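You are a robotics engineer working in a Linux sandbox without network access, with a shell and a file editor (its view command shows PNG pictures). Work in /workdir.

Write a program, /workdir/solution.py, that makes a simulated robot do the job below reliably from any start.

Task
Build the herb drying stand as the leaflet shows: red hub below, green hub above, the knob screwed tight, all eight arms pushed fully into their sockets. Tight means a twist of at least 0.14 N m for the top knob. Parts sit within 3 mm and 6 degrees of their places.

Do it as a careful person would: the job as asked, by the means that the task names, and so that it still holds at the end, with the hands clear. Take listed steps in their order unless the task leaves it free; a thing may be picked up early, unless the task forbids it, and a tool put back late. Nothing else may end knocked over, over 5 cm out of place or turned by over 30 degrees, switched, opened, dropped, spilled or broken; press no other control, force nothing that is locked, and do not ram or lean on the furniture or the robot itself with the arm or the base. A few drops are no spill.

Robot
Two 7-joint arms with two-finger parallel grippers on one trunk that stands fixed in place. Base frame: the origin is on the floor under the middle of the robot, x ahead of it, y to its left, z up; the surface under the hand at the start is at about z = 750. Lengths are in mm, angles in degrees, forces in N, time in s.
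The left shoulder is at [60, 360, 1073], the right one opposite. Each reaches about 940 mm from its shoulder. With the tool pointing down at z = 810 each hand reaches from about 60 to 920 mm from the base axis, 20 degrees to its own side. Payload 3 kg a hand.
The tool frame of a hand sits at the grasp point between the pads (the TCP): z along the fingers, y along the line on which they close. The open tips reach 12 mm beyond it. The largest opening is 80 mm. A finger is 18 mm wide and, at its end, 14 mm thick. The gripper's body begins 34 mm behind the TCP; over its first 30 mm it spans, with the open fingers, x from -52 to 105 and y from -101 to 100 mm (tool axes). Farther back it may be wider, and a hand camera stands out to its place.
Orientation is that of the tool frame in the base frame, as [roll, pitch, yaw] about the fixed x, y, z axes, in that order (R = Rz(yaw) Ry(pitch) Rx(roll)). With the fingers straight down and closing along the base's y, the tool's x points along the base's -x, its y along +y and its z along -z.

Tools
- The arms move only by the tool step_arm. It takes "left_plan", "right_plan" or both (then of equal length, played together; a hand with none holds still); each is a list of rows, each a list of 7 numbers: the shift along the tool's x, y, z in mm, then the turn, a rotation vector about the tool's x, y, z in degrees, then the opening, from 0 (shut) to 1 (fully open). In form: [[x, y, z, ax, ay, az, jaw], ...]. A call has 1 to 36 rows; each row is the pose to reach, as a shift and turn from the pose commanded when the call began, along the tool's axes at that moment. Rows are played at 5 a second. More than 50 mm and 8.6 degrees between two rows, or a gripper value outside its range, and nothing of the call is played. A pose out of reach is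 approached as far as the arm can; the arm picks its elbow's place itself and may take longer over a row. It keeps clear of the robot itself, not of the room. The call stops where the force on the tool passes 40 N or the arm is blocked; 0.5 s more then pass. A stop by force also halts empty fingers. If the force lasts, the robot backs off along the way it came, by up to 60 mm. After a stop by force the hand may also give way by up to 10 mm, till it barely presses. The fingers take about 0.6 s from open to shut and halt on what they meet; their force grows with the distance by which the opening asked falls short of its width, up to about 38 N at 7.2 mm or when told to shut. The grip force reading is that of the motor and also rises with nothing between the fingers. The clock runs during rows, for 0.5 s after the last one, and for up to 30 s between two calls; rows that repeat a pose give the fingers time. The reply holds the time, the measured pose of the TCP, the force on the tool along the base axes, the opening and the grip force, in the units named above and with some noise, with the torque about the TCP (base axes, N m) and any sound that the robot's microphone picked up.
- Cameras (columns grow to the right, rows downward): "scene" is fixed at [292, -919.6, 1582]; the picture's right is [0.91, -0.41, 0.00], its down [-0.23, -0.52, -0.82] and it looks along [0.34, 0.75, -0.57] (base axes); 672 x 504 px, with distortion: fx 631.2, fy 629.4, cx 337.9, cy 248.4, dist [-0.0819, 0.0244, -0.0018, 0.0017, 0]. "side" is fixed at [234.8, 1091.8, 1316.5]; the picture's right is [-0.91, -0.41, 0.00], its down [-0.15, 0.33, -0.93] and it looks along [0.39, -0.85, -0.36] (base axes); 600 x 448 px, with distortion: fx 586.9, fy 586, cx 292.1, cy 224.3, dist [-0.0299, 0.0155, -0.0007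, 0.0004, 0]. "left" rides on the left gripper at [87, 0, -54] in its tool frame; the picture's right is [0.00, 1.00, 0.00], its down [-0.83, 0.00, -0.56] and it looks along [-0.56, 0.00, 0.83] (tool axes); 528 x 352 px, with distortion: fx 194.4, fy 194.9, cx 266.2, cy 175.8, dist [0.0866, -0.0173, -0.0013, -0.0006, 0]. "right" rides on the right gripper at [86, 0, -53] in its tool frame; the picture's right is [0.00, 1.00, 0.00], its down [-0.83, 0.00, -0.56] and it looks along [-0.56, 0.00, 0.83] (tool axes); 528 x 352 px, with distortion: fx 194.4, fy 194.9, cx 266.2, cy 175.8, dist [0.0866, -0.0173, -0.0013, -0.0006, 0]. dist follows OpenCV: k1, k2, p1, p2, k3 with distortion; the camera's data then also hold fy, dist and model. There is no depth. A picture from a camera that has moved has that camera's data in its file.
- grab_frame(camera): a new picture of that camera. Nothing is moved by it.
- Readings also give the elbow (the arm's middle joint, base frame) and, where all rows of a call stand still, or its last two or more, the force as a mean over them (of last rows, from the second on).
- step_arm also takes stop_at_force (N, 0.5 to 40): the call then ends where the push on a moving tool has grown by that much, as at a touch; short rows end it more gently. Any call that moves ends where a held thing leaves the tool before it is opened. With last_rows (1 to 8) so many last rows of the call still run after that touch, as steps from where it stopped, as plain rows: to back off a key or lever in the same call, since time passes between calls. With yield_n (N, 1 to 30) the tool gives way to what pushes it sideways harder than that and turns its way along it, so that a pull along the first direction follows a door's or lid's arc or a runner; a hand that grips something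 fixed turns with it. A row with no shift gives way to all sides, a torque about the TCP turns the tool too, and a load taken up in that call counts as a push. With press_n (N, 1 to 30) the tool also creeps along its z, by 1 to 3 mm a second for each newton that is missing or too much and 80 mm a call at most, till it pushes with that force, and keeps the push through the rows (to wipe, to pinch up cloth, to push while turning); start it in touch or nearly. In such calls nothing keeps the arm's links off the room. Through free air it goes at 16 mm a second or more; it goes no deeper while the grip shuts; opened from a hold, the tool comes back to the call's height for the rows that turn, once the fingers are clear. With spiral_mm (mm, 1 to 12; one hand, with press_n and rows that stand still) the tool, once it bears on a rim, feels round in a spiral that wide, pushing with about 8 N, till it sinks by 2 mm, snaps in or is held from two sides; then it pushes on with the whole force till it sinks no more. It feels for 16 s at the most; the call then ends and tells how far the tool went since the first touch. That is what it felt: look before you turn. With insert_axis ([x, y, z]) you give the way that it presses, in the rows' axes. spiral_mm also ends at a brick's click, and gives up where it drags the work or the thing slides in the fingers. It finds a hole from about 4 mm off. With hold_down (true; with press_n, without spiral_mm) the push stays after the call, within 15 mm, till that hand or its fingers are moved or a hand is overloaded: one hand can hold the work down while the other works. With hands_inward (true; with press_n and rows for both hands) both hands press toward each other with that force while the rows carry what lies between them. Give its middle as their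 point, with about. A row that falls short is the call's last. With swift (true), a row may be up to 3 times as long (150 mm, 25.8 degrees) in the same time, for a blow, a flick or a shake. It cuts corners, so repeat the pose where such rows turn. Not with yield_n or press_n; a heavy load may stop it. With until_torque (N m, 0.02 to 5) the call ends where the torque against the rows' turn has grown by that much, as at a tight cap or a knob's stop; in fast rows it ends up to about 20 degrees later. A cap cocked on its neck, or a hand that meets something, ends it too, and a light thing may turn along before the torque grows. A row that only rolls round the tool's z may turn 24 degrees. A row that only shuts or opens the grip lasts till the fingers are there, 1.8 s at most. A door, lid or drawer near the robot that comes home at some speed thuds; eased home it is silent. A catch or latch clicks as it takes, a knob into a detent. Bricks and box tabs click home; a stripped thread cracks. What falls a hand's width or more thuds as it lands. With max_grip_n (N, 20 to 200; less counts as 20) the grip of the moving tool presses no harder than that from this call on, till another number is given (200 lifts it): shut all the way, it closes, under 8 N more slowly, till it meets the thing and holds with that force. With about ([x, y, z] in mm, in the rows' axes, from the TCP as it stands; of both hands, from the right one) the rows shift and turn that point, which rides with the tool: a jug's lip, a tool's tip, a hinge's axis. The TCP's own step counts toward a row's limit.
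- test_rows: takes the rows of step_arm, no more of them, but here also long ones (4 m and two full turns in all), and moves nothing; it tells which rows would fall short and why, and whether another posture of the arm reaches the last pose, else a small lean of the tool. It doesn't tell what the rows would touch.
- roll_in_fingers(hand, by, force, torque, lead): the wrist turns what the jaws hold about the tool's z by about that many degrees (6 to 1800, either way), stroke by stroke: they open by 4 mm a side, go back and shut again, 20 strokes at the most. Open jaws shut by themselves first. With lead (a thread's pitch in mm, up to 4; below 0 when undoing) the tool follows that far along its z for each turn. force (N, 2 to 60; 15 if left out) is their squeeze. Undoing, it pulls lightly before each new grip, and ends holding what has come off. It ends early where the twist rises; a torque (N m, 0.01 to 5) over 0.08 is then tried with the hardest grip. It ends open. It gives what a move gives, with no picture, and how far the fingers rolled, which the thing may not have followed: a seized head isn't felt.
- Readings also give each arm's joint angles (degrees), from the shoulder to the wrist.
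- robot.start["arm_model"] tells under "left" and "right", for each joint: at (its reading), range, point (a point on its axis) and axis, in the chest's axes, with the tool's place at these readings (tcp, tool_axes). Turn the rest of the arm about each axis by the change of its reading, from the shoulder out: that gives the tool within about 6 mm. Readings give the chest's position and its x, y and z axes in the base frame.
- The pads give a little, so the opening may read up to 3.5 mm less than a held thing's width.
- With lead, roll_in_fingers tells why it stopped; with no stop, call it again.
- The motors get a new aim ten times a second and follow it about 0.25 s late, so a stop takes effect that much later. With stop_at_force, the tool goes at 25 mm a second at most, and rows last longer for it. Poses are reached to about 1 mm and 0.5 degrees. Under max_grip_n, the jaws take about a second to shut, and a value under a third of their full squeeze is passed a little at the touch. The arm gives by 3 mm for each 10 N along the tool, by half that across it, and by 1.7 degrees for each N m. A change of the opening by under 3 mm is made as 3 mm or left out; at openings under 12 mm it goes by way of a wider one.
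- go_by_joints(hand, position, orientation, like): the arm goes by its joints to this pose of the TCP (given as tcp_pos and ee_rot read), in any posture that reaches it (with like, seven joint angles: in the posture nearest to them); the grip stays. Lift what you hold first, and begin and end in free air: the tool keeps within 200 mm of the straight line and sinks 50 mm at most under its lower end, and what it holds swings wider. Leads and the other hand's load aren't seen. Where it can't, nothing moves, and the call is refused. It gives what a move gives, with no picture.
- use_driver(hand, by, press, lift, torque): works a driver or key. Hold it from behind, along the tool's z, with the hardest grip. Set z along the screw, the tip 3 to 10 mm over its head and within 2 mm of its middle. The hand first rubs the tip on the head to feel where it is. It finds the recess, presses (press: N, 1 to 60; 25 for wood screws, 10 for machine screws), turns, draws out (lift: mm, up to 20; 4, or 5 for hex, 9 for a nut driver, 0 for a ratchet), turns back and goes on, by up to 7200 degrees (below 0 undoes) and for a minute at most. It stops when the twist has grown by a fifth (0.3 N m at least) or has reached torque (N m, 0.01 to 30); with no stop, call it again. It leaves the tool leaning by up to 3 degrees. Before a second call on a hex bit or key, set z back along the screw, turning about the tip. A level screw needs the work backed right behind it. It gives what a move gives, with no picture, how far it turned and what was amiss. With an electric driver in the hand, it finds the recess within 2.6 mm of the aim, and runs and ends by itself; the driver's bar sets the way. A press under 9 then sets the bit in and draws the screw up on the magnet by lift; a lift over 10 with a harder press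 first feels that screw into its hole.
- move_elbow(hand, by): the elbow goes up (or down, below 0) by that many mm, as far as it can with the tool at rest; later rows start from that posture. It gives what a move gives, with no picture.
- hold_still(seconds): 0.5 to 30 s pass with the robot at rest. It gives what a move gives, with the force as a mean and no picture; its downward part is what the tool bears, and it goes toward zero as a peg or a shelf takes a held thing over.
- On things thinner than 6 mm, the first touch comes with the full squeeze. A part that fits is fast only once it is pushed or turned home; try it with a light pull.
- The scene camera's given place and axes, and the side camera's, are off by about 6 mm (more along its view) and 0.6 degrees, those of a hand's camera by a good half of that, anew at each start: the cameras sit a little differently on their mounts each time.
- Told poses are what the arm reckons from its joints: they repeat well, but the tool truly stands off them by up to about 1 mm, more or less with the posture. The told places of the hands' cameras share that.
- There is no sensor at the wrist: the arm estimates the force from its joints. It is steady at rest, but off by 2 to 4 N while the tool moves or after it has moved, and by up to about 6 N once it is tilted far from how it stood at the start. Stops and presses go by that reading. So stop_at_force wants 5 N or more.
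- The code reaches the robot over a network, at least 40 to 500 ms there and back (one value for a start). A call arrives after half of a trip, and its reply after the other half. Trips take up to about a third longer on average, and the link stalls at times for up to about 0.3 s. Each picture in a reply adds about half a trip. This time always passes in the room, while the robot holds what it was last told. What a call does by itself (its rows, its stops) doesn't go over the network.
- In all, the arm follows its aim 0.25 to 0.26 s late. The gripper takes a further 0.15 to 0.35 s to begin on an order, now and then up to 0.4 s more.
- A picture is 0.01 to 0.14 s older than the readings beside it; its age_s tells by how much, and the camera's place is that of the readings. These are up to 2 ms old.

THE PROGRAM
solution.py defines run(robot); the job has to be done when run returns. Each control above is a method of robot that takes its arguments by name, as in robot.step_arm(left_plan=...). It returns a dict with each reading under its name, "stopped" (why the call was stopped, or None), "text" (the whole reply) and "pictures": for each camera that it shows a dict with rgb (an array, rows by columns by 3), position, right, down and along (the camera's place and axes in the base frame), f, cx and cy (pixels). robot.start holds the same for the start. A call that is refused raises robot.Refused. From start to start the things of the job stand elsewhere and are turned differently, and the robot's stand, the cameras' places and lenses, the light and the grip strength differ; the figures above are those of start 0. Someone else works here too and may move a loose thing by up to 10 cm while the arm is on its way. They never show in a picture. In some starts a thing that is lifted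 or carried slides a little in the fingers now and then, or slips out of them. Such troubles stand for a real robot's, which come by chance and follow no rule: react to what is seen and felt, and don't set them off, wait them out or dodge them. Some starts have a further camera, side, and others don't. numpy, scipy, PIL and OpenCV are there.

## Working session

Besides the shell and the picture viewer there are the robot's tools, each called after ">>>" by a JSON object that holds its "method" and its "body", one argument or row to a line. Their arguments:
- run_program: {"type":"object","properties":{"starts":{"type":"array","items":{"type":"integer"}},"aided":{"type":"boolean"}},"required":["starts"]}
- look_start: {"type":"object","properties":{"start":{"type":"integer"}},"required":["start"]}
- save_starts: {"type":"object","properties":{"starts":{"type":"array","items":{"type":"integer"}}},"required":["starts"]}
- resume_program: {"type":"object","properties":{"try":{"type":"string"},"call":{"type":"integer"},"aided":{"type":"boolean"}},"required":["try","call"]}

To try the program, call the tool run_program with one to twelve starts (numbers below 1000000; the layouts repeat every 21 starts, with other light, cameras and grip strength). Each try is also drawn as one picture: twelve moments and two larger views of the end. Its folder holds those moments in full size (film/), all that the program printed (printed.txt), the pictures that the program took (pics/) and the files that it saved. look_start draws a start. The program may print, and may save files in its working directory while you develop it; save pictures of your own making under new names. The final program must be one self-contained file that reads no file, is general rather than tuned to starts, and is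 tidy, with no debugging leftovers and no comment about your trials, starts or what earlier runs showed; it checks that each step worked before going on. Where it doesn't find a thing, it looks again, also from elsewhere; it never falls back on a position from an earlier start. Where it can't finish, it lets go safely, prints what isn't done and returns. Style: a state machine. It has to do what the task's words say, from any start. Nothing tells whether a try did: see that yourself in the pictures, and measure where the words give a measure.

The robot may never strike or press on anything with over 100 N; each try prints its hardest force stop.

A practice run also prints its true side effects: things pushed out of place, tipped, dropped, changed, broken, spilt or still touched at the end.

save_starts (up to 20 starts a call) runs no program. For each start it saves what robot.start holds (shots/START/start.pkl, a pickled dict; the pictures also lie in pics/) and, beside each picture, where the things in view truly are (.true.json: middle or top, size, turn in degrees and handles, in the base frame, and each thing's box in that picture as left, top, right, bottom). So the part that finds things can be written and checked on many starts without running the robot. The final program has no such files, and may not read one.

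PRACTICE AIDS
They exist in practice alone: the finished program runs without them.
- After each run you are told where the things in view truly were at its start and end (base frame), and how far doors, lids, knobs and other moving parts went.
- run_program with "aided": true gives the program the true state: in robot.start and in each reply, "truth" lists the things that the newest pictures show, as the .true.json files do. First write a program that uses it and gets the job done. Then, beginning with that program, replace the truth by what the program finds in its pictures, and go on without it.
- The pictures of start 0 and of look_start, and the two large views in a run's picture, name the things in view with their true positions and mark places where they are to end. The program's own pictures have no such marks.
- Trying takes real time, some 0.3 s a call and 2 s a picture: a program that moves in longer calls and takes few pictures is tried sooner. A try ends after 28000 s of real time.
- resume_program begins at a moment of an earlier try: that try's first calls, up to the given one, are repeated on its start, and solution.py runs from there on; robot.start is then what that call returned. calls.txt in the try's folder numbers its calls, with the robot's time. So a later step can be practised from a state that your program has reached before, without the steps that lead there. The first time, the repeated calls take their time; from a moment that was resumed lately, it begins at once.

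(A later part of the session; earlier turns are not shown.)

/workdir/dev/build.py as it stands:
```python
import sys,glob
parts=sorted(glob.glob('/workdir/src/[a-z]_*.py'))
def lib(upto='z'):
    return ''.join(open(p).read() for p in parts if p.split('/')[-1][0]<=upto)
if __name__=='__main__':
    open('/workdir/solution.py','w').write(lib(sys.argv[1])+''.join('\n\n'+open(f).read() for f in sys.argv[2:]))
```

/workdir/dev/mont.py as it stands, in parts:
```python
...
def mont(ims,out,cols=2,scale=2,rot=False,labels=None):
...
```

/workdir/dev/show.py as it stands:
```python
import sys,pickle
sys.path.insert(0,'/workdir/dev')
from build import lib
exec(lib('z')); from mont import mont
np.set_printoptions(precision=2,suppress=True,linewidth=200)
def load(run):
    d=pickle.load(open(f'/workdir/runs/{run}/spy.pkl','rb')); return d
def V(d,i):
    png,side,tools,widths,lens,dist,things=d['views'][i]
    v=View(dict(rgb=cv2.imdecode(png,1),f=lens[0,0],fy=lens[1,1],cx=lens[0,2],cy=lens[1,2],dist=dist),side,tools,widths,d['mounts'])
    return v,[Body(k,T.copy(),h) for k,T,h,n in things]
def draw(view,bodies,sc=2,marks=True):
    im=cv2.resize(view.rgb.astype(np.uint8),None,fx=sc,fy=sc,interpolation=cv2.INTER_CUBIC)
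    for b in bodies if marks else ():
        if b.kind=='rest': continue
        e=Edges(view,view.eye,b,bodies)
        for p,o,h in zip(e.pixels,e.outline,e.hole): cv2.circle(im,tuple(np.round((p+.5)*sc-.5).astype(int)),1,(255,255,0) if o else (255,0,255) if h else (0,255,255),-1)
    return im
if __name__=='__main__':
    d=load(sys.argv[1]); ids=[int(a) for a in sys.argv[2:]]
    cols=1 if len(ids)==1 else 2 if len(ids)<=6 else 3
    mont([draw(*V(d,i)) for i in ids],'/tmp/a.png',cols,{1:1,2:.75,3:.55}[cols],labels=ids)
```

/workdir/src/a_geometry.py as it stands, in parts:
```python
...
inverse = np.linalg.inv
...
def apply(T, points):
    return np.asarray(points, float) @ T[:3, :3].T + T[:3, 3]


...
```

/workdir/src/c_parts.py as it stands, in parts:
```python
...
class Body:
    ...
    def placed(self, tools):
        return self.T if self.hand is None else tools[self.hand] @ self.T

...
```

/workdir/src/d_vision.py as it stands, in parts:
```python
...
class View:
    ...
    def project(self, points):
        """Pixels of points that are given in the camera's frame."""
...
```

```bash
cd /workdir && sed -n "$(grep -n '== fetch red arm 1' runs/026_start7/log.txt | head -1 | cut -d: -f1),\$p" runs/026_start7/log.txt | grep -v "measure\|vantage\|located\|in joint\|took" | cut -c1-260
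```

```text
[ 749| 828.0|c281|v96] == fetch red arm 1
[ 757| 828.0|c281|v96]   plan arm [770.19 295.31 772.73] left c1.1 w11.1 lean80 z71 tilt10/59 gc0.0
[ 775| 841.9|c285|v97]   plan arm [769.69 295.02 773.47] left c0.6 w11.1 lean80 z71 tilt10/59 gc0.0
[ 784| 863.4|c294|v99] == put_in red arm 1
[ 789| 870.4|c298|v100]   fit [100] red [0.0] [0] [0. 0. 0. 0. 0. 0.] arm [0.94] [79] [-0.11  0.01  0.44 -0.01  0.11  0.01]
[ 789| 870.4|c298|v100]   gauge doubt 2.94
[ 792| 873.1|c300|v101]   fit [101] red [0.69] [69] [-0.42 -0.03 -0.37  0.    0.1  -0.93] arm [0.92] [79] [ 0.07 -0.09 -0.18  0.03  0.08 -0.01]
[ 792| 873.1|c300|v101]   gauge doubt 1.328
[ 805| 882.5|c303|v102]   fit [101, 102] red [0.71, 0.98] [ 68 138] [-0.43 -0.26  0.4   0.41  0.11 -0.04] arm [0.93, 0.92] [79 92] [ 0.18  0.2  -1.42 -0.06 -0.54  0.02]
[ 805| 882.5|c303|v102]   gauge doubt 0.186
[ 808| 884.7|c306|v104]   fit [103, 104] red [0.99, 0.79] [120  44] [ 0.16 -0.41  0.07 -0.13 -0.09 -0.1 ] arm [0.89, 0.86] [100  81] [-0.08 -0.06  0.22  0.01  0.07 -0.01]
[ 808| 884.7|c306|v104]   gauge doubt 0.182
[ 813| 888.4|c309|v106]   fit [105, 106] red [0.82, 0.91] [ 50 120] [ 0.22 -0.28  0.02 -0.08 -0.03 -0.38] arm [0.93, 0.87] [59 86] [ 1.25  0.04 -0.28 -0.   -0.01 -0.03]
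[ 813| 888.4|c309|v106]   height 10.5 F [ 1.7 -2.5  0.3]
[ 818| 892.2|c312|v108]   fit [107, 108] red [0.77, 0.94] [ 70 118] [ 1.44 -0.47  0.   -0.27 -0.33  0.73] arm [0.92, 0.84] [49 74] [ 0.7  -0.07  0.14  0.02  0.   -0.02]
[ 818| 892.2|c312|v108]   height -2.0 F [ 4.5 -1.9  1.8]
[ 825| 897.2|c316|v110] PRINT red arm 1: in place
[ 825| 897.2|c316|v110] == fetch red arm 2
[ 830| 897.2|c316|v110]   plan arm [723.75 295.41 772.7 ] left c1.3 w11.1 lean80 z71 tilt10/58 gc0.0
[ 852| 920.0|c322|v111]   plan arm [723.46 294.47 773.07] left c1.1 w11.1 lean80 z71 tilt10/58 gc0.0
[ 864| 943.6|c331|v113] == put_in red arm 2
[ 873| 952.5|c335|v114]   fit [114] red [0.0] [0] [0. 0. 0. 0. 0. 0.] arm [0.9] [81] [ 0.27 -0.03 -0.31 -0.   -0.69  0.02]
[ 873| 952.5|c335|v114]   gauge doubt 3.058
[ 875| 955.1|c337|v115]   fit [115] red [0.95] [56] [ 0.14  0.07 -0.3   0.06  0.17 -0.61] arm [0.92] [81] [-0.13 -0.09 -0.18  0.   -0.11  0.04]
[ 875| 955.1|c337|v115]   gauge doubt 1.381
[ 888| 966.5|c341|v116]   fit [115, 116] red [0.92, 0.8] [ 56 139] [ 0.06  0.04 -0.13  0.12 -0.08  0.2 ] arm [0.91, 0.98] [79 99] [-0.57  0.22  1.17 -0.02  0.81 -0.04]
[ 888| 966.5|c341|v116]   gauge doubt 0.256
[ 896| 973.3|c344|v117]   fit [115, 116, 117] red [0.91, 0.82, 0.79] [ 56 139 119] [-0.14  0.12 -0.07  0.06 -0.03  0.03] arm [0.93, 0.97, 0.91] [ 79 100  93] [-0.14  0.    0.3  -0.    0.18 -0.  ]
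[ 896| 973.3|c344|v117]   gauge doubt 0.21
[ 899| 975.9|c347|v119]   fit [116, 118, 119] red [0.79, 0.78, 0.79] [140 106  47] [ 0.1  -0.16  0.37  0.01 -0.18  0.2 ] arm [0.97, 0.91, 0.92] [100  88  76] [-0.24  0.15 -0.   -0.04 -0.08  0.05]
[ 899| 975.9|c347|v119]   gauge doubt 0.205
[ 904| 979.6|c350|v121]   fit [120, 121] red [0.88, 0.71] [51 98] [ 0.08 -0.24  0.03 -0.12 -0.04 -0.06] arm [0.95, 0.92] [59 74] [ 0.35 -0.2  -0.05  0.05  0.06 -0.02]
[ 904| 979.6|c350|v121]   height 11.2 F [-0.3 -0.1  0.5]
[ 909| 983.5|c353|v123]   fit [122, 123] red [0.91, 0.76] [ 70 101] [-0.9  -0.42  0.21 -0.71  0.44 -0.01] arm [0.98, 0.96] [48 68] [ 1.   -0.1  -0.07  0.03  0.24 -0.07]
[ 909| 983.5|c353|v123]   height -1.8 F [0.8 0.7 1.8]
[ 915| 988.8|c357|v125] PRINT red arm 2: in place
[ 915| 988.8|c357|v125] == fetch red arm 3
[ 919| 988.8|c357|v125]   plan arm [ 769.95 -196.95  772.68] right c2.2 w11.1 lean80 z71 tilt10/59 gc0.0
[ 937|1009.1|c363|v126]   plan arm [ 770.32 -194.2   773.16] right c1.8 w11.1 lean80 z71 tilt10/59 gc0.0
[ 947|1031.2|c372|v128] == put_in red arm 3
[ 957|1043.7|c378|v129]   fit [129] red [0.0] [0] [0. 0. 0. 0. 0. 0.] arm [0.9] [80] [ 0.05  0.01 -0.2  -0.   -0.19  0.  ]
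[ 957|1043.7|c378|v129]   gauge doubt 2.813
[ 959|1046.4|c380|v130]   fit [130] red [0.72] [61] [-0.1  -0.58  0.27 -0.25 -0.22  1.66] arm [0.89] [81] [ 0.04 -0.08 -0.15  0.01 -0.37  0.01]
[ 959|1046.4|c380|v130]   gauge doubt 1.215
[ 971|1058.2|c384|v131]   fit [130, 131] red [0.77, 0.86] [ 59 127] [ 0.11 -0.22  0.29 -0.13  0.11 -0.76] arm [0.92, 0.94] [ 80 100] [-0.25 -0.17  0.73  0.03  0.87 -0.04]
[ 971|1058.2|c384|v131]   gauge doubt 0.285
[ 980|1065.5|c387|v132]   fit [130, 131, 132] red [0.81, 0.87, 0.86] [ 57 127 128] [-0.14 -0.25  0.31 -0.23  0.15 -0.35] arm [0.93, 0.94, 0.92] [ 81  99 101] [-0.21 -0.1  -0.18  0.02  0.03  0.01]
[ 980|1065.5|c387|v132]   gauge doubt 0.192
[ 983|1068.1|c390|v134]   fit [131, 133, 134] red [0.87, 0.83, 0.53] [127 112  45] [-0.36  0.13  0.31  0.16  0.02 -0.03] arm [0.94, 0.96, 0.95] [ 98 101  75] [-0.49 -0.13  0.14  0.02 -0.03  0.03]
[ 983|1068.1|c390|v134]   gauge doubt 0.192
[ 988|1071.7|c393|v136]   fit [135, 136] red [0.87, 0.04] [111  46] [-0.09 -1.05 -0.39  1.19  0.23 -0.36] arm [0.94, 0.96] [102  67] [-2.72  0.54 -0.32 -0.19  0.79  0.53]
[ 988|1071.7|c393|v136]   height 19.5 F [-0.3 -3.9  4.6]
[ 988|1071.7|c393|v136] PRINT put_in: the red arm 3 does not enter
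[ 988|1071.7|c393|v136] == recover red arm 3
[1032|1114.8|c407|v139] == put_in red arm 3
[1042|1131.6|c413|v140]   fit [140] red [0.0] [0] [0. 0. 0. 0. 0. 0.] arm [0.93] [81] [ 0.09  0.08 -0.24 -0.01 -0.16 -0.01]
[1042|1131.6|c413|v140]   gauge doubt 2.785
[1044|1134.3|c415|v141]   fit [141] red [0.76] [55] [-0.24 -0.59  0.4   0.04 -0.37  0.59] arm [0.87] [80] [-0.01 -0.09 -0.12  0.01 -0.15 -0.02]
[1044|1134.3|c415|v141]   gauge doubt 1.008
[1052|1143.8|c418|v142]   fit [141, 142] red [0.76, 0.85] [ 55 141] [ 0.08 -0.45  0.21 -0.3  -0.1  -0.17] arm [0.92, 0.94] [ 79 100] [-0.62  0.06  1.07 -0.    0.48 -0.03]
[1052|1143.8|c418|v142]   gauge doubt 0.279
[1059|1151.1|c421|v143]   fit [141, 142, 143] red [0.76, 0.85, 0.87] [ 55 141  88] [-0.26 -0.31  0.26 -0.18  0.18 -0.08] arm [0.94, 0.94, 0.92] [ 79  99 101] [-0.24  0.01 -0.1  -0.    0.08 -0.  ]
[1059|1151.1|c421|v143]   gauge doubt 0.191
[1062|1153.8|c424|v145]   fit [142, 144, 145] red [0.84, 0.81, 0.48] [142  75  42] [-0.4  -0.01  0.06 -0.12  0.13 -0.13] arm [0.94, 0.95, 0.9] [ 99 101  79] [-0.26 -0.1  -0.02  0.01  0.02  0.07]
[1062|1153.8|c424|v145]   gauge doubt 0.19
[1066|1157.5|c427|v147]   fit [146, 147] red [0.67, 0.7] [69 51] [-0.4  -0.62 -0.4   0.28  0.3  -0.31] arm [0.97, 0.94] [88 62] [ 0.21 -0.02 -0.03  0.    0.14  0.  ]
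[1066|1157.5|c427|v147]   height 11.8 F [-1.3 -0.4  1.6]
[1069|1161.3|c430|v149]   fit [148, 149] red [0.66, 0.79] [68 67] [-0.66 -0.43 -0.36  0.19  0.31  0.55] arm [0.97, 0.95] [79 50] [ 0.29 -0.03 -0.24 -0.01 -0.03  0.07]
[1069|1161.3|c430|v149]   height -0.6 F [-2.7  0.6  2.8]
[1074|1166.4|c434|v151] PRINT red arm 3: in place
[1074|1166.4|c434|v151] == fetch red arm 4
[1079|1166.4|c434|v151]   plan arm [ 723.64 -196.92  772.59] right c2.1 w11.1 lean80 z71 tilt10/101 gc0.0
[1097|1190.7|c441|v152]   plan arm [ 723.34 -193.63  773.4 ] right c1.5 w11.1 lean80 z71 tilt10/101 gc0.0
[1106|1212.4|c450|v154] == put_in red arm 4
[1113|1223.2|c456|v155]   fit [155] red [0.0] [0] [0. 0. 0. 0. 0. 0.] arm [0.97] [81] [ 0.01  0.01 -0.03 -0.   -0.05  0.  ]
[1113|1223.2|c456|v155]   gauge doubt 2.788
[1115|1225.9|c458|v156]   fit [156] red [0.78] [61] [ 0.16  0.19  0.03 -0.28  0.06  0.65] arm [0.97] [81] [ 0.08  0.   -0.11  0.    0.04 -0.01]
[1115|1225.9|c458|v156]   gauge doubt 1.012
[1125|1234.5|c461|v157]   fit [156, 157] red [0.83, 0.84] [ 56 155] [-0.18 -0.17 -0.02 -0.35  0.15 -0.83] arm [0.96, 0.97] [ 81 100] [-0.42 -0.17  0.76  0.03 -0.63  0.02]
[1125|1234.5|c461|v157]   gauge doubt 0.212
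[1128|1237.0|c464|v159]   fit [158, 159] red [0.78, 0.68] [139  51] [-0.03 -0.11  0.18  0.11 -0.22 -0.14] arm [0.94, 0.93] [96 81] [-0.62 -0.03  0.17  0.02  0.02 -0.06]
[1128|1237.0|c464|v159]   gauge doubt 0.214
[1132|1240.5|c467|v161]   fit [160, 161] red [0.84, 0.15] [142  50] [-1.51  0.17 -0.2  -0.72 -1.64 -0.13] arm [0.99, 1.0] [88 66] [-0.02  0.34 -0.05 -0.16 -0.01  0.36]
[1132|1240.5|c467|v161]   height 17.7 F [-2.   0.3  7.1]
[1132|1240.5|c467|v161] PRINT put_in: the red arm 4 does not enter
[1132|1240.5|c467|v161] == recover red arm 4
[1174|1280.3|c479|v164] == put_in red arm 4
[1188|1302.3|c486|v165]   fit [165] red [0.0] [0] [0. 0. 0. 0. 0. 0.] arm [0.94] [80] [ 0.11  0.03 -0.22 -0.01 -0.08 -0.01]
[1188|1302.3|c486|v165]   gauge doubt 2.802
[1190|1305.2|c488|v166]   fit [166] red [0.78] [60] [ 0.03 -0.24  0.7   0.27 -0.11  1.18] arm [0.96] [79] [ 0.06 -0.18 -0.07  0.04  0.15 -0.02]
[1190|1305.2|c488|v166]   gauge doubt 1.063
[1199|1314.0|c492|v167]   fit [166, 167] red [0.78, 0.84] [ 54 160] [ 0.04 -0.12 -0.01 -0.47  0.05 -1.06] arm [0.98, 0.98] [81 98] [-0.7  -0.15  1.66  0.03 -0.72  0.03]
[1199|1314.0|c492|v167]   gauge doubt 0.176
[1202|1316.5|c495|v169]   fit [168, 169] red [0.83, 0.63] [142  49] [ 0.12 -0.   -0.08 -0.   -0.11 -0.05] arm [0.98, 0.93] [98 81] [ 0.11 -0.06 -0.61  0.03  0.08 -0.05]
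[1202|1316.5|c495|v169]   gauge doubt 0.187
[1205|1320.1|c498|v171]   fit [170, 171] red [0.74, 0.75] [139  55] [ 0.51 -0.13 -0.08  0.13 -0.34 -0.12] arm [0.97, 1.0] [85 62] [-0.11  0.07 -0.33 -0.02  0.05  0.01]
[1205|1320.1|c498|v171]   height 11.5 F [ 0.  -1.7  1.2]
[1210|1324.0|c501|v173]   fit [172, 173] red [0.77, 0.77] [135  70] [ 0.28  0.01  0.02  0.08 -0.38  0.43] arm [1.0, 1.0] [73 50] [ 0.23  0.1  -0.02 -0.03  0.01  0.02]
[1210|1324.0|c501|v173]   height -1.5 F [-2.1 -1.3  1.1]
[1215|1329.4|c505|v175] PRINT red arm 4: in place
[1215|1329.4|c505|v175] == fetch green arm 1
[1220|1329.4|c505|v175]   plan arm [ 680.32 -196.68  773.79] right c1.0 w11.1 lean80 z46 tilt9/30 gc0.0
[1239|1355.5|c513|v176]   plan arm [ 678.25 -195.09  772.72] right c1.6 w11.1 lean80 z46 tilt10/30 gc0.0
[1249|1381.4|c522|v178] == put_in green arm 1
[1254|1387.2|c525|v179]   fit [179] green [0.29] [62] [ 0.04 -0.18 -0.49  0.22 -0.14  1.29] arm [0.97] [57] [-0.06  0.07 -0.27 -0.01 -0.25 -0.  ]
[1254|1387.2|c525|v179]   fit [179] green [0.76] [60] [ 0.45 -0.55 -0.66  0.34  0.08  1.49] arm [0.99] [57] [-0.16  0.1  -0.35 -0.01 -0.13 -0.01]
[1254|1387.2|c525|v179]   gauge doubt 1.747
[1257|1390.5|c527|v180]   fit [180] green [0.89] [66] [ 0.12 -0.3   0.09 -0.04  0.08 -0.43] arm [0.95] [58] [ 0.36 -0.08 -0.25  0.01 -0.47 -0.  ]
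[1257|1390.5|c527|v180]   gauge doubt 1.269
[1265|1399.2|c530|v181]   fit [180, 181] green [0.92, 0.91] [ 65 186] [ 0.53  0.24 -0.02 -0.02 -0.19 -0.17] arm [0.91, 0.92] [ 58 101] [ 0.46 -0.31  0.26  0.03  1.34  0.01]
[1265|1399.2|c530|v181]   gauge doubt 0.27
[1272|1406.4|c533|v182]   fit [180, 181, 182] green [0.91, 0.91, 0.94] [ 65 186 174] [-0.06  0.41 -0.11  0.04  0.03 -0.04] arm [0.92, 0.93, 0.94] [ 59 101 100] [-0.47 -0.28  0.07  0.03 -0.03  0.03]
[1272|1406.4|c533|v182]   gauge doubt 0.23
[1275|1408.8|c536|v184]   fit [181, 183, 184] green [0.91, 0.93, 0.92] [186 158  74] [0.02 0.17 0.03 0.01 0.04 0.04] arm [0.94, 0.92, 0.97] [100 100  48] [ 0.   -0.09 -0.08  0.03  0.03 -0.1 ]
[1275|1408.8|c536|v184]   gauge doubt 0.22
[1278|1412.6|c539|v186]   fit [185, 186] green [0.92, 0.88] [157 105] [-1.26 -0.03 -0.34 -0.05  0.47  0.27] arm [0.94, 0.95] [85 40] [ 0.14  0.27  0.32 -0.03  0.13 -0.05]
[1278|1412.6|c539|v186]   height 10.5 F [-0.5  0.7  1.6]
[1282|1416.5|c542|v188]   fit [187, 188] green [0.9, 0.8] [152 124] [ 0.23 -0.5  -0.04 -0.18 -0.14  0.13] arm [0.95, 0.99] [76 30] [ 0.01  0.35 -0.   -0.02  0.32 -0.11]
[1282|1416.5|c542|v188]   height -1.3 F [-0.2  1.5  1.2]
[1286|1421.6|c546|v190] PRINT green arm 1: in place
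[1286|1421.6|c546|v190] == fetch green arm 2
[1291|1421.6|c546|v190]   plan arm [677.43 295.16 772.28] left c0.9 w11.1 lean80 z71 tilt10/29 gc0.0
[1308|1440.5|c551|v191]   plan arm [677.47 294.1  772.98] left c0.4 w11.1 lean80 z71 tilt10/29 gc0.0
[1319|1467.3|c560|v193] == put_in green arm 2
[1322|1472.0|c563|v194]   fit [194] green [0.0] [0] [0. 0. 0. 0. 0. 0.] arm [0.91] [81] [-0.01 -0.    0.01  0.   -0.13  0.  ]
[1322|1472.0|c563|v194]   gauge doubt 3.302
[1324|1474.7|c565|v195]   fit [195] green [0.96] [57] [ 0.15  0.4  -0.3  -0.1  -0.4   0.13] arm [0.91] [81] [ 0.12 -0.05 -0.53  0.01 -0.07 -0.01]
[1324|1474.7|c565|v195]   gauge doubt 1.494
[1334|1486.3|c569|v196]   fit [195, 196] green [0.93, 0.89] [ 55 155] [-0.17 -0.03  0.49  0.12  0.22 -0.16] arm [0.92, 0.91] [79 85] [-0.14  0.25  0.48 -0.05  0.61 -0.  ]
[1334|1486.3|c569|v196]   gauge doubt 0.334
[1340|1492.4|c571|v197]   fit [195, 196, 197] green [0.9, 0.88, 0.88] [ 54 154 155] [-0.58 -0.12  0.18  0.06  0.21 -0.08] arm [0.89, 0.91, 0.97] [79 84 92] [-0.    0.17 -0.23 -0.03 -0.21 -0.05]
[1340|1492.4|c571|v197]   gauge doubt 0.237
[1343|1495.0|c574|v199]   fit [196, 198, 199] green [0.88, 0.89, 0.87] [155 157  47] [-0.73  0.07  0.1   0.03  0.27  0.02] arm [0.91, 0.97, 0.89] [83 82 78] [ 0.16 -0.02  0.07  0.01  0.05 -0.04]
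[1343|1495.0|c574|v199]   gauge doubt 0.224
[1346|1498.5|c577|v201]   fit [200, 201] green [0.83, 0.89] [ 47 156] [ 0.1   0.29  0.29 -0.01 -0.04  0.5 ] arm [0.99, 0.94] [58 74] [ 0.42 -0.16 -0.28  0.03 -0.14  0.02]
[1346|1498.5|c577|v201]   height 10.8 F [ 3.1 -0.9  0.4]
[1351|1502.4|c580|v203]   fit [202, 203] green [0.89, 0.9] [ 72 156] [-0.59  0.13  0.15  0.01  0.24  0.15] arm [1.0, 0.9] [48 65] [ 0.58 -0.17 -0.1   0.04  0.25 -0.03]
[1351|1502.4|c580|v203]   height -1.8 F [2.3 0.4 1.1]
[1354|1507.4|c584|v205] PRINT green arm 2: in place
[1354|1507.4|c584|v205] == fetch green arm 3
[1359|1507.4|c584|v205]   plan arm [ 627.04 -196.87  773.62] right c1.1 w11.1 lean80 z58 tilt10/30 gc0.0
[1377|1527.6|c589|v206]   plan arm [ 631.93 -194.32  772.97] right c1.5 w11.1 lean80 z71 tilt10/30 gc0.0
[1387|1551.9|c598|v208] == put_in green arm 3
[1392|1558.5|c601|v209]   fit [209] green [0.0] [0] [0. 0. 0. 0. 0. 0.] arm [0.92] [85] [ 0.14 -0.   -0.3  -0.   -0.23  0.  ]
[1392|1558.5|c601|v209]   gauge doubt 3.215
[1394|1561.2|c603|v210]   fit [210] green [0.93] [50] [-0.32 -0.3  -0.41 -0.07  0.03  0.75] arm [0.93] [83] [-0.04  0.06 -0.11  0.    0.41 -0.05]
[1394|1561.2|c603|v210]   gauge doubt 0.972
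[1405|1575.4|c609|v211]   fit [210, 211] green [0.92, 0.89] [ 50 138] [ 0.09 -0.47 -0.02 -0.23 -0.03 -0.16] arm [0.96, 0.9] [ 80 100] [-0.46  0.02  0.76 -0.   -0.27  0.01]
[1405|1575.4|c609|v211]   gauge doubt 0.311
[1412|1580.6|c611|v212]   fit [210, 211, 212] green [0.93, 0.88, 0.88] [ 50 137 128] [-0.2  -0.58  0.21 -0.24  0.04 -0.22] arm [0.96, 0.94, 0.93] [ 81 100  97] [-0.24  0.07  0.4  -0.01 -0.04  0.  ]
[1412|1580.6|c611|v212]   gauge doubt 0.22
[1414|1583.2|c614|v214]   fit [211, 213, 214] green [0.89, 0.86, 0.82] [137 115  49] [-0.24 -0.04  0.19 -0.1  -0.03 -0.36] arm [0.94, 0.96, 0.94] [100  97  80] [-0.31 -0.08  0.06  0.04 -0.08 -0.11]
[1414|1583.2|c614|v214]   gauge doubt 0.216
[1418|1587.0|c617|v216]   fit [215, 216] green [0.77, 0.73] [112  46] [-0.45  0.1   0.15  0.2   0.14 -0.01] arm [0.91, 0.99] [86 60] [ 0.53  0.01  0.11 -0.    0.25 -0.  ]
[1418|1587.0|c617|v216]   height 10.9 F [-1.  -1.2  0.6]
[1422|1590.8|c620|v218]   fit [217, 218] green [0.77, 0.75] [110  70] [-0.62  1.08  0.16  0.64  0.2   0.17] arm [0.93, 0.98] [80 50] [-0.12 -0.04 -0.04  0.    0.48  0.03]
[1422|1590.8|c620|v218]   height -0.6 F [-0.2 -0.8  0.4]
[1427|1596.0|c624|v220] PRINT green arm 3: in place
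[1427|1596.0|c624|v220] == fetch green arm 4
[1432|1596.0|c624|v220]   plan arm [631.56 295.37 772.86] left c0.8 w11.1 lean80 z71 tilt10/30 gc0.0
[1449|1616.3|c629|v221]   plan arm [631.46 295.12 772.91] left c0.8 w11.1 lean80 z71 tilt10/30 gc0.0
[1461|1641.0|c638|v223] == put_in green arm 4
[1468|1648.4|c642|v224]   fit [224] green [0.0] [0] [0. 0. 0. 0. 0. 0.] arm [0.89] [81] [ 0.01 -0.   -0.04  0.   -0.03  0.  ]
[1468|1648.4|c642|v224]   gauge doubt 3.23
[1470|1651.1|c644|v225]   fit [225] green [0.86] [62] [ 0.17  0.03 -0.56 -0.09  0.28 -0.57] arm [0.89] [79] [ 0.02 -0.08 -0.3   0.01 -0.07  0.01]
[1470|1651.1|c644|v225]   gauge doubt 0.993
[1485|1666.6|c650|v226]   fit [225, 226] green [0.87, 0.71] [ 62 146] [ 0.54  0.23  0.6   0.02 -0.17  0.21] arm [0.91, 0.87] [78 91] [-0.37 -0.13  1.07  0.02  0.68 -0.02]
[1485|1666.6|c650|v226]   gauge doubt 0.221
[1492|1672.3|c652|v227]   fit [225, 226, 227] green [0.87, 0.71, 0.69] [ 62 144 139] [ 0.61  0.47  0.37  0.18 -0.21  0.11] arm [0.91, 0.88, 0.86] [77 90 97] [-0.11 -0.18 -0.21  0.04 -0.07 -0.  ]
[1492|1672.3|c652|v227]   gauge doubt 0.187
[1496|1674.7|c655|v229]   fit [226, 228, 229] green [0.69, 0.71, 0.87] [147 124  38] [ 0.01  0.36 -0.12  0.1  -0.16  0.18] arm [0.88, 0.87, 0.95] [91 96 74] [-0.28 -0.24  0.06  0.04  0.01  0.05]
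[1496|1674.7|c655|v229]   gauge doubt 0.176
[1500|1678.5|c658|v231]   fit [230, 231] green [0.46, 0.62] [ 42 125] [-0.27 -0.2   0.57 -1.03 -0.74 -0.51] arm [0.98, 0.82] [62 84] [-0.25  0.61  0.29 -0.11 -0.09 -0.15]
[1500|1678.5|c658|v231]   height 15.9 F [-0.6 -0.7  4.2]
[1500|1678.5|c658|v231] PRINT put_in: the green arm 4 does not enter
```

```bash
cd /workdir/dev && cat > zoom.py <<'EOF'
from show import *
def crop(d,i,half=55,sc=4,marks=True,tag=''):
    v,b=V(d,i); h=[x for x in b if x.hand][0]
    p=v.project(apply(inverse(v.eye)@h.placed(v.tools),[[0,0,0]]))[0]
    dist=np.linalg.norm((inverse(v.eye)@h.placed(v.tools))[:3,3]); half=int(np.clip(194*32/dist,30,70)); sc=int(round(440/(2*half)+.49))
    im=draw(v,b,sc,marks); im=cv2.copyMakeBorder(im,600,600,600,600,cv2.BORDER_CONSTANT); x,y=(p*sc+600).astype(int)
    return im[y-220:y+220,x-220:x+220]
if __name__=='__main__':
    ims=[];lab=[]
    for a in sys.argv[1:]:
        if '_' in a: d=load(a); continue
        ims.append(crop(d,int(a))); lab.append(a)
    mont(ims,'/tmp/a.png',4,1,labels=lab)
EOF
python3 zoom.py 026_start7 131 133 134 135 156 158 159 160 226 228 229 231
```

```text
(no output)
```

View /tmp/a.png

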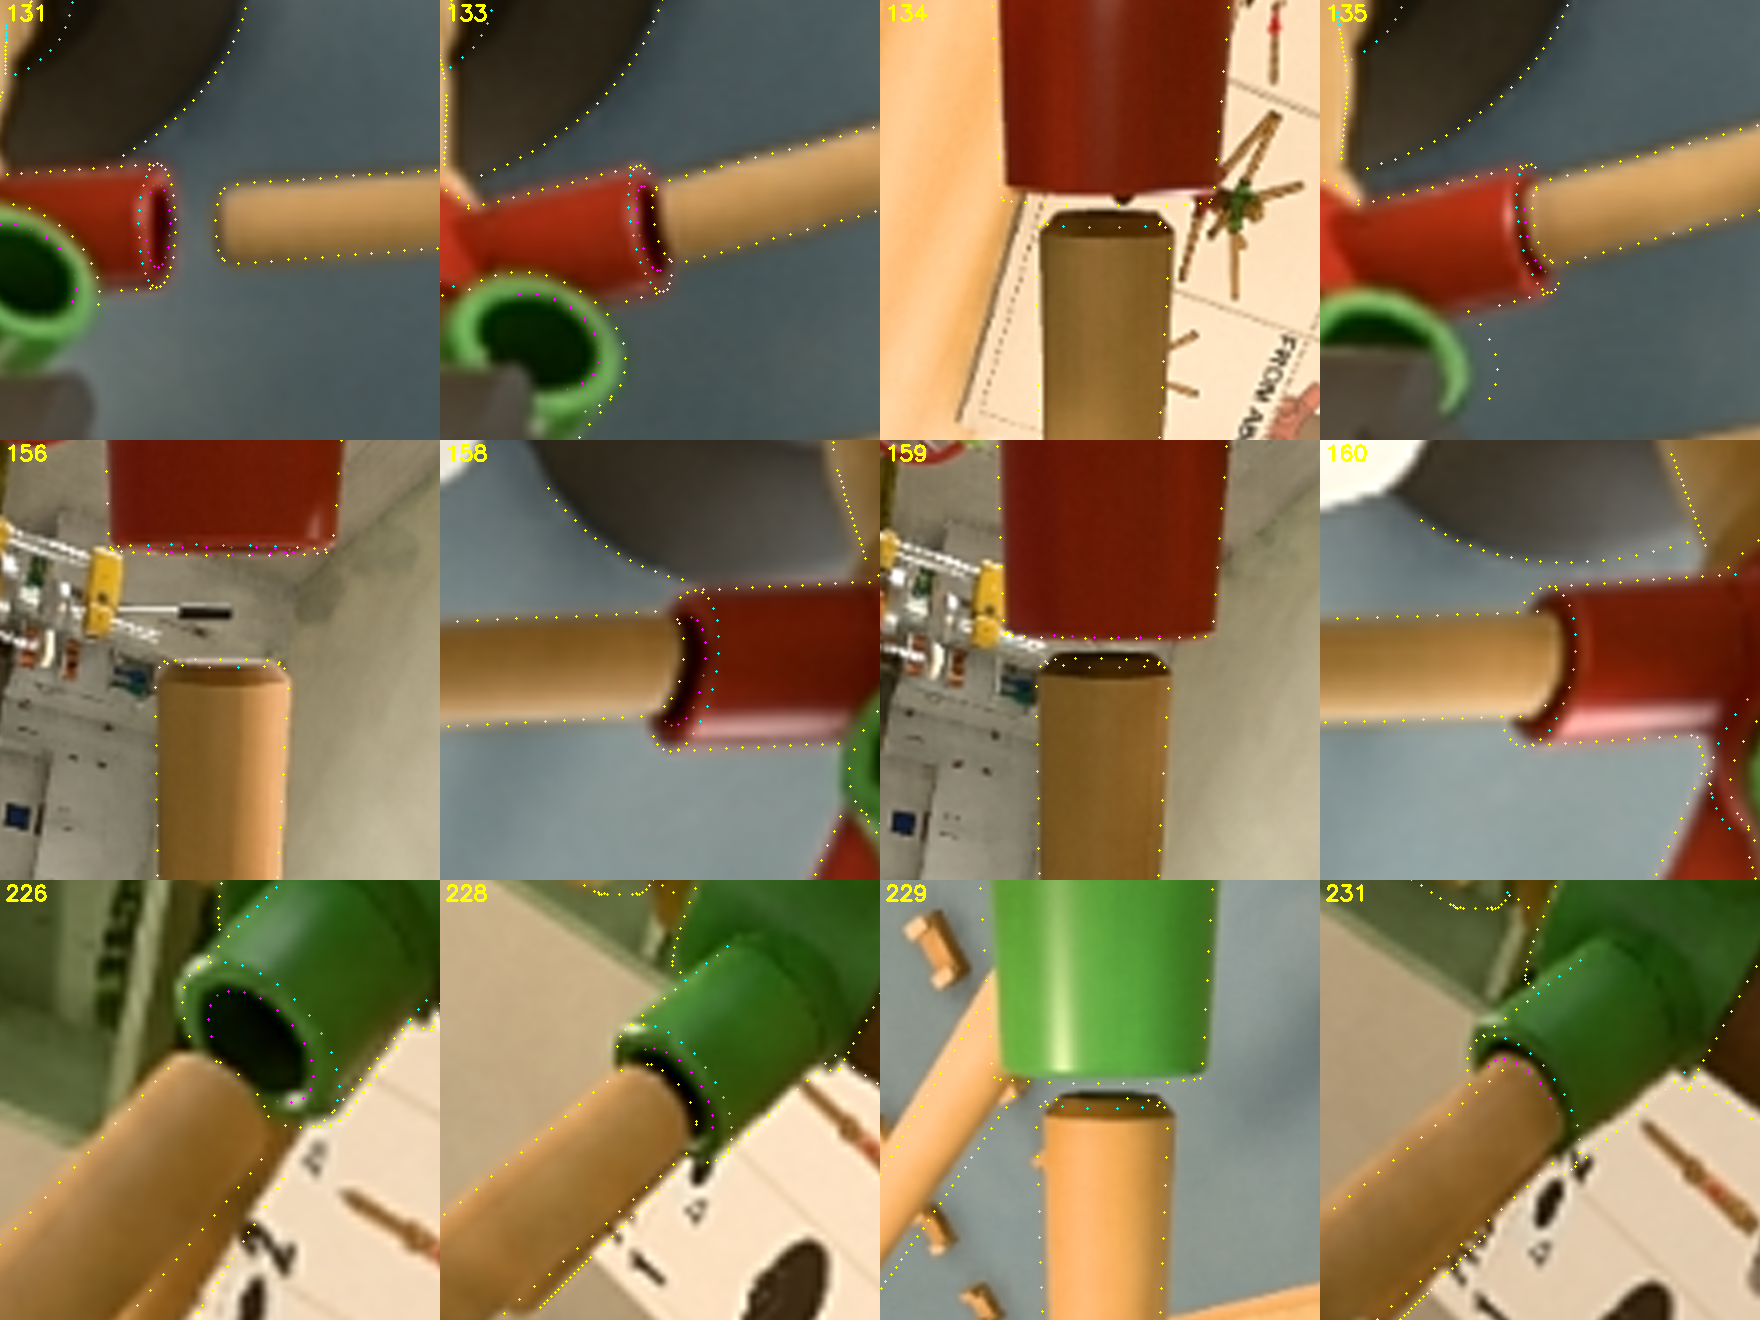

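```bash
cd /workdir && show(){ echo "--- $1"; sed -n "$(grep -n "$2" runs/$1/log.txt | head -1 | cut -d: -f1),+$3p" runs/$1/log.txt | grep -v "vantage\|located\|gauge doubt" | cut -c1-230; }; show 026_start13 '== fetch red arm 1' 16; show 026_start5 '== fetch green' 45; show 026_start0 '== fetch red arm 2' 70
```

```text
--- 026_start13
[ 680| 678.7|c259|v92] == fetch red arm 1
[ 686| 678.7|c259|v92]   plan arm [770.38 245.63 772.81] left c4.4 w11.1 lean90 z57 tilt0/75 gc0.0
[ 692| 678.7|c259|v92]   plan arm [723.69 245.76 772.91] left c4.4 w11.1 lean90 z57 tilt0/75 gc0.0
[ 701| 678.7|c259|v92]   plan arm [677.44 245.32 772.6 ] left c4.4 w11.1 lean90 z57 tilt0/75 gc0.0
[ 712| 678.7|c259|v92]   plan arm [631.21 245.05 772.95] left c4.4 w11.1 lean90 z57 tilt0/75 gc0.0
[ 720| 678.7|c259|v92]   plan arm [ 770.57 -247.26  773.08] NONE
[ 729| 678.7|c259|v92]   plan arm [ 724.32 -247.67  773.26] NONE
[ 740| 678.7|c259|v92]   plan arm [ 677.43 -248.73  772.86] NONE
[ 761| 723.0|c265|v93]   measure arm [93] 0.97 [103] [1.41 0.42 0.16 0.   0.31 0.03]
[ 771| 723.0|c265|v93]   plan arm [770.81 244.18 773.16] left c4.4 w11.1 lean90 z57 tilt0/75 gc0.0
[ 774| 732.9|c268|v94]   measure arm [93, 94] 0.96 [108 111] [ 0.5   0.35 -0.25 -0.15  0.14  0.  ]
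[ 776| 738.0|c271|v94]   took 11.1 22.0
[ 778| 740.6|c273|v95]   measure arm [95] 0.89 [75] [ 1.34 -0.01 -1.13  0.01  1.39 -0.14]
[ 778| 740.6|c273|v95] == put_in red arm 1
[ 778| 740.6|c273|v95] PRINT put_in: the red arm 1 cannot be put in as it is held
--- 026_start5
[ 377| 310.3|c165|v59] == fetch green
[ 385| 322.1|c173|v60]   measure green [60] 0.29 [268] [ 0.94  4.16 -2.84  1.96 -6.5  -5.34]
[ 391| 322.1|c173|v60]   plan green [ 908.54 -439.88  768.47] right c2.8 w17.6 lean28 z16 tilt12/28 gc0.0
[ 396| 333.7|c177|v61]   measure green [60, 61] 0.84 [274 207] [0.45 0.35 0.13 0.43 0.5  0.16]
[ 399| 338.8|c180|v61]   took 17.4 26.4
[ 401| 341.3|c182|v62]   measure green [62] 0.62 [111] [ 0.21  0.31 -0.27 -0.78  0.66  0.24]
[ 401| 341.3|c182|v62] == put_in green
[ 406| 345.6|c185|v63]   measure green [63] 0.79 [77] [-0.02  0.1  -0.01 -0.13  0.36  0.73]
[ 406| 345.6|c185|v63]   fit [63] post [0.94] [115] [ 0.86  0.88 -0.28  0.59  0.08  0.76] green [0.62] [111] [-0.27 -0.08 -0.1   0.26 -0.36 -0.43]
[ 408| 347.6|c187|v64]   fit [64] post [0.94] [107] [-0.09  0.27 -0.39  0.56  0.43  0.39] green [0.67] [111] [-0.03  0.16 -0.    0.2  -0.11 -0.03]
[ 420| 354.7|c190|v65]   fit [64, 65] post [0.94, 0.2] [107  37] [-0.26  0.4  -0.51  0.21  0.17  0.02] green [0.69, 0.72] [111 188] [ 1.07 -0.11 -0.28 -0.05  0.01 -0.1 ]
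[ 426| 359.0|c192|v66]   fit [64, 65, 66] post [0.94, 0.23, 0.56] [107  37  93] [-1.32  1.45 -0.01  0.25  0.22 -0.1 ] green [0.67, 0.74, 0.65] [109 187 119] [-0.03 -0.11  0.22  0.05 -0.15 -0.14]
[ 429| 360.6|c195|v68]   fit [65, 67, 68] post [0.26, 0.58, 0.95] [ 37  93 107] [ 0.01  0.14  0.06 -0.12 -0.16  0.49] green [0.74, 0.72, 0.68] [186 128 109] [ 0.2  -0.09 -0.08 -0.12  0.05 -0.04]
[ 433| 364.2|c198|v70]   fit [69, 70] post [0.9, 0.9] [80 88] [ 0.91 -0.86 -0.58  0.77 -0.38  0.7 ] green [0.3, 0.42] [189 103] [-1.09  0.03  1.84 -0.21 -4.45 -1.37]
[ 433| 364.2|c198|v70]   height 21.0 F [ 1.3 -0.2 -0.9]
[ 435| 364.2|c199|v70]   STOP step_arm stopped in row 6 (right hand): the force on the tool changed by as much as was asked; the commanded pose now lies on the row's line, as far along as the tool got [array([ 0.7, -0.7, -1.8]), a
[ 436| 366.5|c201|v72]   fit [71, 72] post [0.93, 0.92] [76 81] [ 0.53 -1.11 -0.45  0.48 -0.01 -0.  ] green [0.34, 0.46] [186 102] [-0.44  0.06  1.4  -1.28 -5.9  -0.01]
[ 436| 366.5|c201|v72]   height 16.6 F [ 1.4 -0.9  0.5]
[ 436| 366.5|c201|v72] PRINT put_in: the green stays 15.6 mm short
[ 436| 366.5|c201|v72] == recover green
[ 449| 377.9|c206|v73]   measure foot [73] 0.81 [508] [-0.26 -1.04  0.43  0.27 -0.24  0.52]
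[ 449| 377.9|c206|v73]   measure post [73] 0.86 [364] [ 0.35 -1.71  0.25 -0.78 -0.13  0.42]
[ 449| 377.9|c206|v73]   measure foot [73] 1.00 [142] [ 0.23 -0.41  0.07 -0.12  0.1   0.  ]
[ 459| 386.0|c210|v74]   measure foot [73, 74] 0.90 [528 524] [0.13 0.42 0.26 0.08 0.13 0.09]
[ 460| 386.0|c210|v74]   measure post [73, 74] 0.89 [385 359] [ 0.49 -0.37 -0.05 -0.12 -0.22  0.06]
[ 460| 386.0|c210|v74]   measure foot [73, 74] 1.00 [142 166] [-0.02 -0.27  0.11  0.02 -0.39  0.  ]
[ 467| 391.7|c212|v75]   measure foot [73, 74, 75] 0.90 [528 525 443] [-0.02  0.06  0.04 -0.02  0.    0.07]
[ 468| 391.7|c212|v75]   measure post [73, 74, 75] 0.88 [386 359 330] [ 0.21 -0.02 -0.13  0.01 -0.09  0.02]
[ 468| 391.7|c212|v75]   measure foot [73, 74, 75] 1.00 [142 166 112] [ 0.09 -0.09 -0.03 -0.01 -0.4   0.  ]
[ 468| 391.7|c212|v75]   in joint spacer 0.93 0.2
[ 468| 391.7|c212|v75] == put_in green
[ 477| 401.9|c218|v76]   measure green [76] 0.33 [116] [-0.58 -0.43 -1.05 -0.21 -2.32  1.41]
[ 481| 401.9|c218|v76]   measure green [76] 0.50 [131] [-0.38 -1.96 -2.27 -0.54 -2.29 -4.31]
[ 481| 401.9|c218|v76] PRINT put_in: the green is not clearly seen in the fingers
--- 026_start0
[ 841| 844.8|c330|v120] == fetch red arm 2
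[ 846| 844.8|c330|v120]   plan arm [723.62 296.68 772.87] left c1.2 w11.1 lean80 z71 tilt10/58 gc0.0
[ 858| 864.1|c335|v121]   measure arm [121] 1.00 [108] [ 1.37 -0.07  0.33  0.    0.18 -0.07]
[ 867| 864.1|c335|v121]   plan arm [723.55 295.26 773.32] left c1.0 w11.1 lean80 z71 tilt10/58 gc0.0
[ 872| 876.5|c339|v122]   measure arm [121, 122] 0.97 [109 119] [ 0.66  0.03  0.16 -0.03 -0.37  0.  ]
[ 874| 881.9|c342|v122]   took 10.9 38.6
[ 877| 884.6|c344|v123]   measure arm [123] 0.96 [83] [-0.21 -0.06 -0.49  0.01  0.55  0.04]
[ 877| 884.6|c344|v123] == put_in red arm 2
[ 884| 892.2|c348|v124]   measure arm [124] 0.89 [81] [ 0.32 -0.11 -0.42 -0.01 -1.6   0.2 ]
[ 884| 892.2|c348|v124]   fit [124] red [0.0] [0] [0. 0. 0. 0. 0. 0.] arm [0.89] [80] [ 0.08 -0.02 -0.18  0.   -0.25 -0.  ]
[ 886| 894.3|c350|v125]   fit [125] red [0.83] [63] [-0.51  0.02  0.12 -0.    0.16 -0.3 ] arm [0.9] [80] [-0.16  0.01 -0.09 -0.01 -0.2   0.06]
[ 898| 903.4|c353|v126]   fit [125, 126] red [0.84, 0.69] [62 88] [-0.78 -0.19 -0.03 -0.01  0.25 -0.5 ] arm [0.91, 0.91] [81 97] [-0.43 -0.12  1.76  0.01  0.81  0.01]
[ 906| 909.1|c356|v127]   fit [125, 126, 127] red [0.79, 0.69, 0.85] [ 62  88 117] [-0.21 -0.42 -0.03 -0.01  0.04  0.38] arm [0.89, 0.91, 0.88] [82 97 88] [-0.02 -0.09  0.51  0.02  0.09  0.01]
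[ 909| 911.2|c359|v129]   fit [126, 128, 129] red [0.7, 0.87, 0.81] [ 88 116  43] [ 0.02 -0.32  0.34 -0.14 -0.09 -0.05] arm [0.91, 0.88, 0.89] [97 82 75] [ 0.15  0.07  0.09 -0.04  0.12  0.07]
[ 913| 913.9|c362|v131]   fit [130, 131] red [0.32, 0.52] [49 98] [-0.7   0.04  0.11  0.4  -0.83 -4.14] arm [0.89, 0.94] [67 81] [-1.22  0.04 -0.27  0.06  0.47 -0.4 ]
[ 913| 913.9|c362|v131]   height 16.2 F [-1.7  2.4  7.8]
[ 913| 913.9|c362|v131] PRINT put_in: the red arm 2 does not enter
[ 913| 913.9|c362|v131] == recover red arm 2
[ 927| 928.8|c368|v132]   measure foot [132] 0.90 [737] [ 1.47  0.03  0.25  0.07 -0.44 -0.22]
[ 927| 928.8|c368|v132]   measure post [132] 0.88 [587] [0.01 0.27 0.03 0.11 0.03 0.07]
[ 927| 928.8|c368|v132]   measure foot [132] 0.99 [151] [0.13 0.16 0.03 0.25 0.24 0.  ]
[ 936| 936.6|c371|v133]   measure foot [132, 133] 0.88 [736 609] [-0.18  0.32  0.46  0.09  0.08  0.09]
[ 936| 936.6|c371|v133]   measure post [132, 133] 0.86 [586 493] [0.02 0.47 0.13 0.18 0.02 0.04]
[ 936| 936.6|c371|v133]   measure foot [132, 133] 1.00 [151 117] [ 0.15  0.03 -0.01  0.58  0.12  0.01]
[ 947| 946.0|c374|v134]   measure foot [132, 133, 134] 0.88 [736 609 706] [-0.61 -0.02 -0.01 -0.01  0.06 -0.14]
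[ 948| 946.0|c374|v134]   measure post [132, 133, 134] 0.86 [584 492 622] [-0.26  0.06 -0.04  0.01  0.09  0.01]
[ 948| 946.0|c374|v134]   measure foot [132, 133, 134] 0.99 [152 116  85] [ 0.09  0.07 -0.27  0.52 -0.22 -0.01]
[ 949| 946.0|c374|v134]   in joint red arm 1 0.89 -0.3
[ 949| 946.0|c374|v134] == put_in red arm 2
[ 959| 959.2|c380|v135]   measure arm [135] 0.85 [81] [ 0.4   0.08 -2.02 -0.02 -0.59  0.02]
[ 959| 959.2|c380|v135]   fit [135] red [0.0] [0] [0. 0. 0. 0. 0. 0.] arm [0.84] [81] [ 0.1   0.01 -0.45 -0.   -0.18 -0.  ]
[ 961| 961.3|c382|v136]   fit [136] red [0.82] [62] [-0.01  0.25 -0.49 -0.3   0.28 -0.72] arm [0.88] [81] [-0.13 -0.12 -0.11  0.01  0.21  0.01]
[ 972| 969.7|c385|v137]   fit [136, 137] red [0.82, 0.79] [62 41] [-0.36 -0.15 -0.26  0.05  0.06  0.08] arm [0.88, 0.99] [83 84] [-0.4   0.11  2.41 -0.02  1.08 -0.01]
[ 981| 974.9|c387|v138]   fit [136, 137, 138] red [0.82, 0.79, 0.93] [62 41 45] [-0.19 -0.22 -0.21  0.01  0.06 -0.  ] arm [0.88, 0.98, 1.0] [83 85 83] [ 0.01  0.07  0.46 -0.02  0.06 -0.01]
[ 983| 976.8|c390|v140]   fit [137, 139, 140] red [0.79, 0.97, 0.84] [41 44 41] [-0.15 -0.12  0.09 -0.09 -0.02  0.12] arm [0.98, 0.91, 0.83] [84 90 78] [ 0.36  0.    0.09 -0.01  0.06  0.03]
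[ 987| 979.6|c393|v142]   fit [141, 142] red [0.05, 0.27] [46 21] [-0.27  0.03  0.09 -0.06 -0.52 -0.31] arm [0.89, 0.97] [67 71] [ 0.33 -0.05 -0.13  0.09  0.34 -0.42]
[ 987| 979.6|c393|v142]   height 13.0 F [-0.9  2.9  6.4]
[ 991| 982.5|c396|v144]   fit [143, 144] red [0.2, 0.06] [49 17] [ 0.24 -0.12  0.13  0.17 -0.24 -2.34] arm [0.51, 0.29] [79 63] [-2.41  0.39 -4.54  0.26  5.08 -2.34]
[ 991| 982.5|c396|v144]   height 4.5 F [-0.8  7.1 11.5]
[ 994| 985.0|c399|v146]   fit [145, 146] red [0.07, 0.01] [54 15] [-0.05  0.26 -0.12  0.06  0.58  2.33] arm [0.44, 0.27] [65 54] [ 0.68 -0.3  -4.72  0.06  2.43  0.3 ]
[ 994| 985.0|c399|v146]   height -5.7 F [-1.   9.1 12.2]
[ 999| 989.9|c401|v146] PRINT put_in: the left hand was held up leaving the arm: out of reach
```

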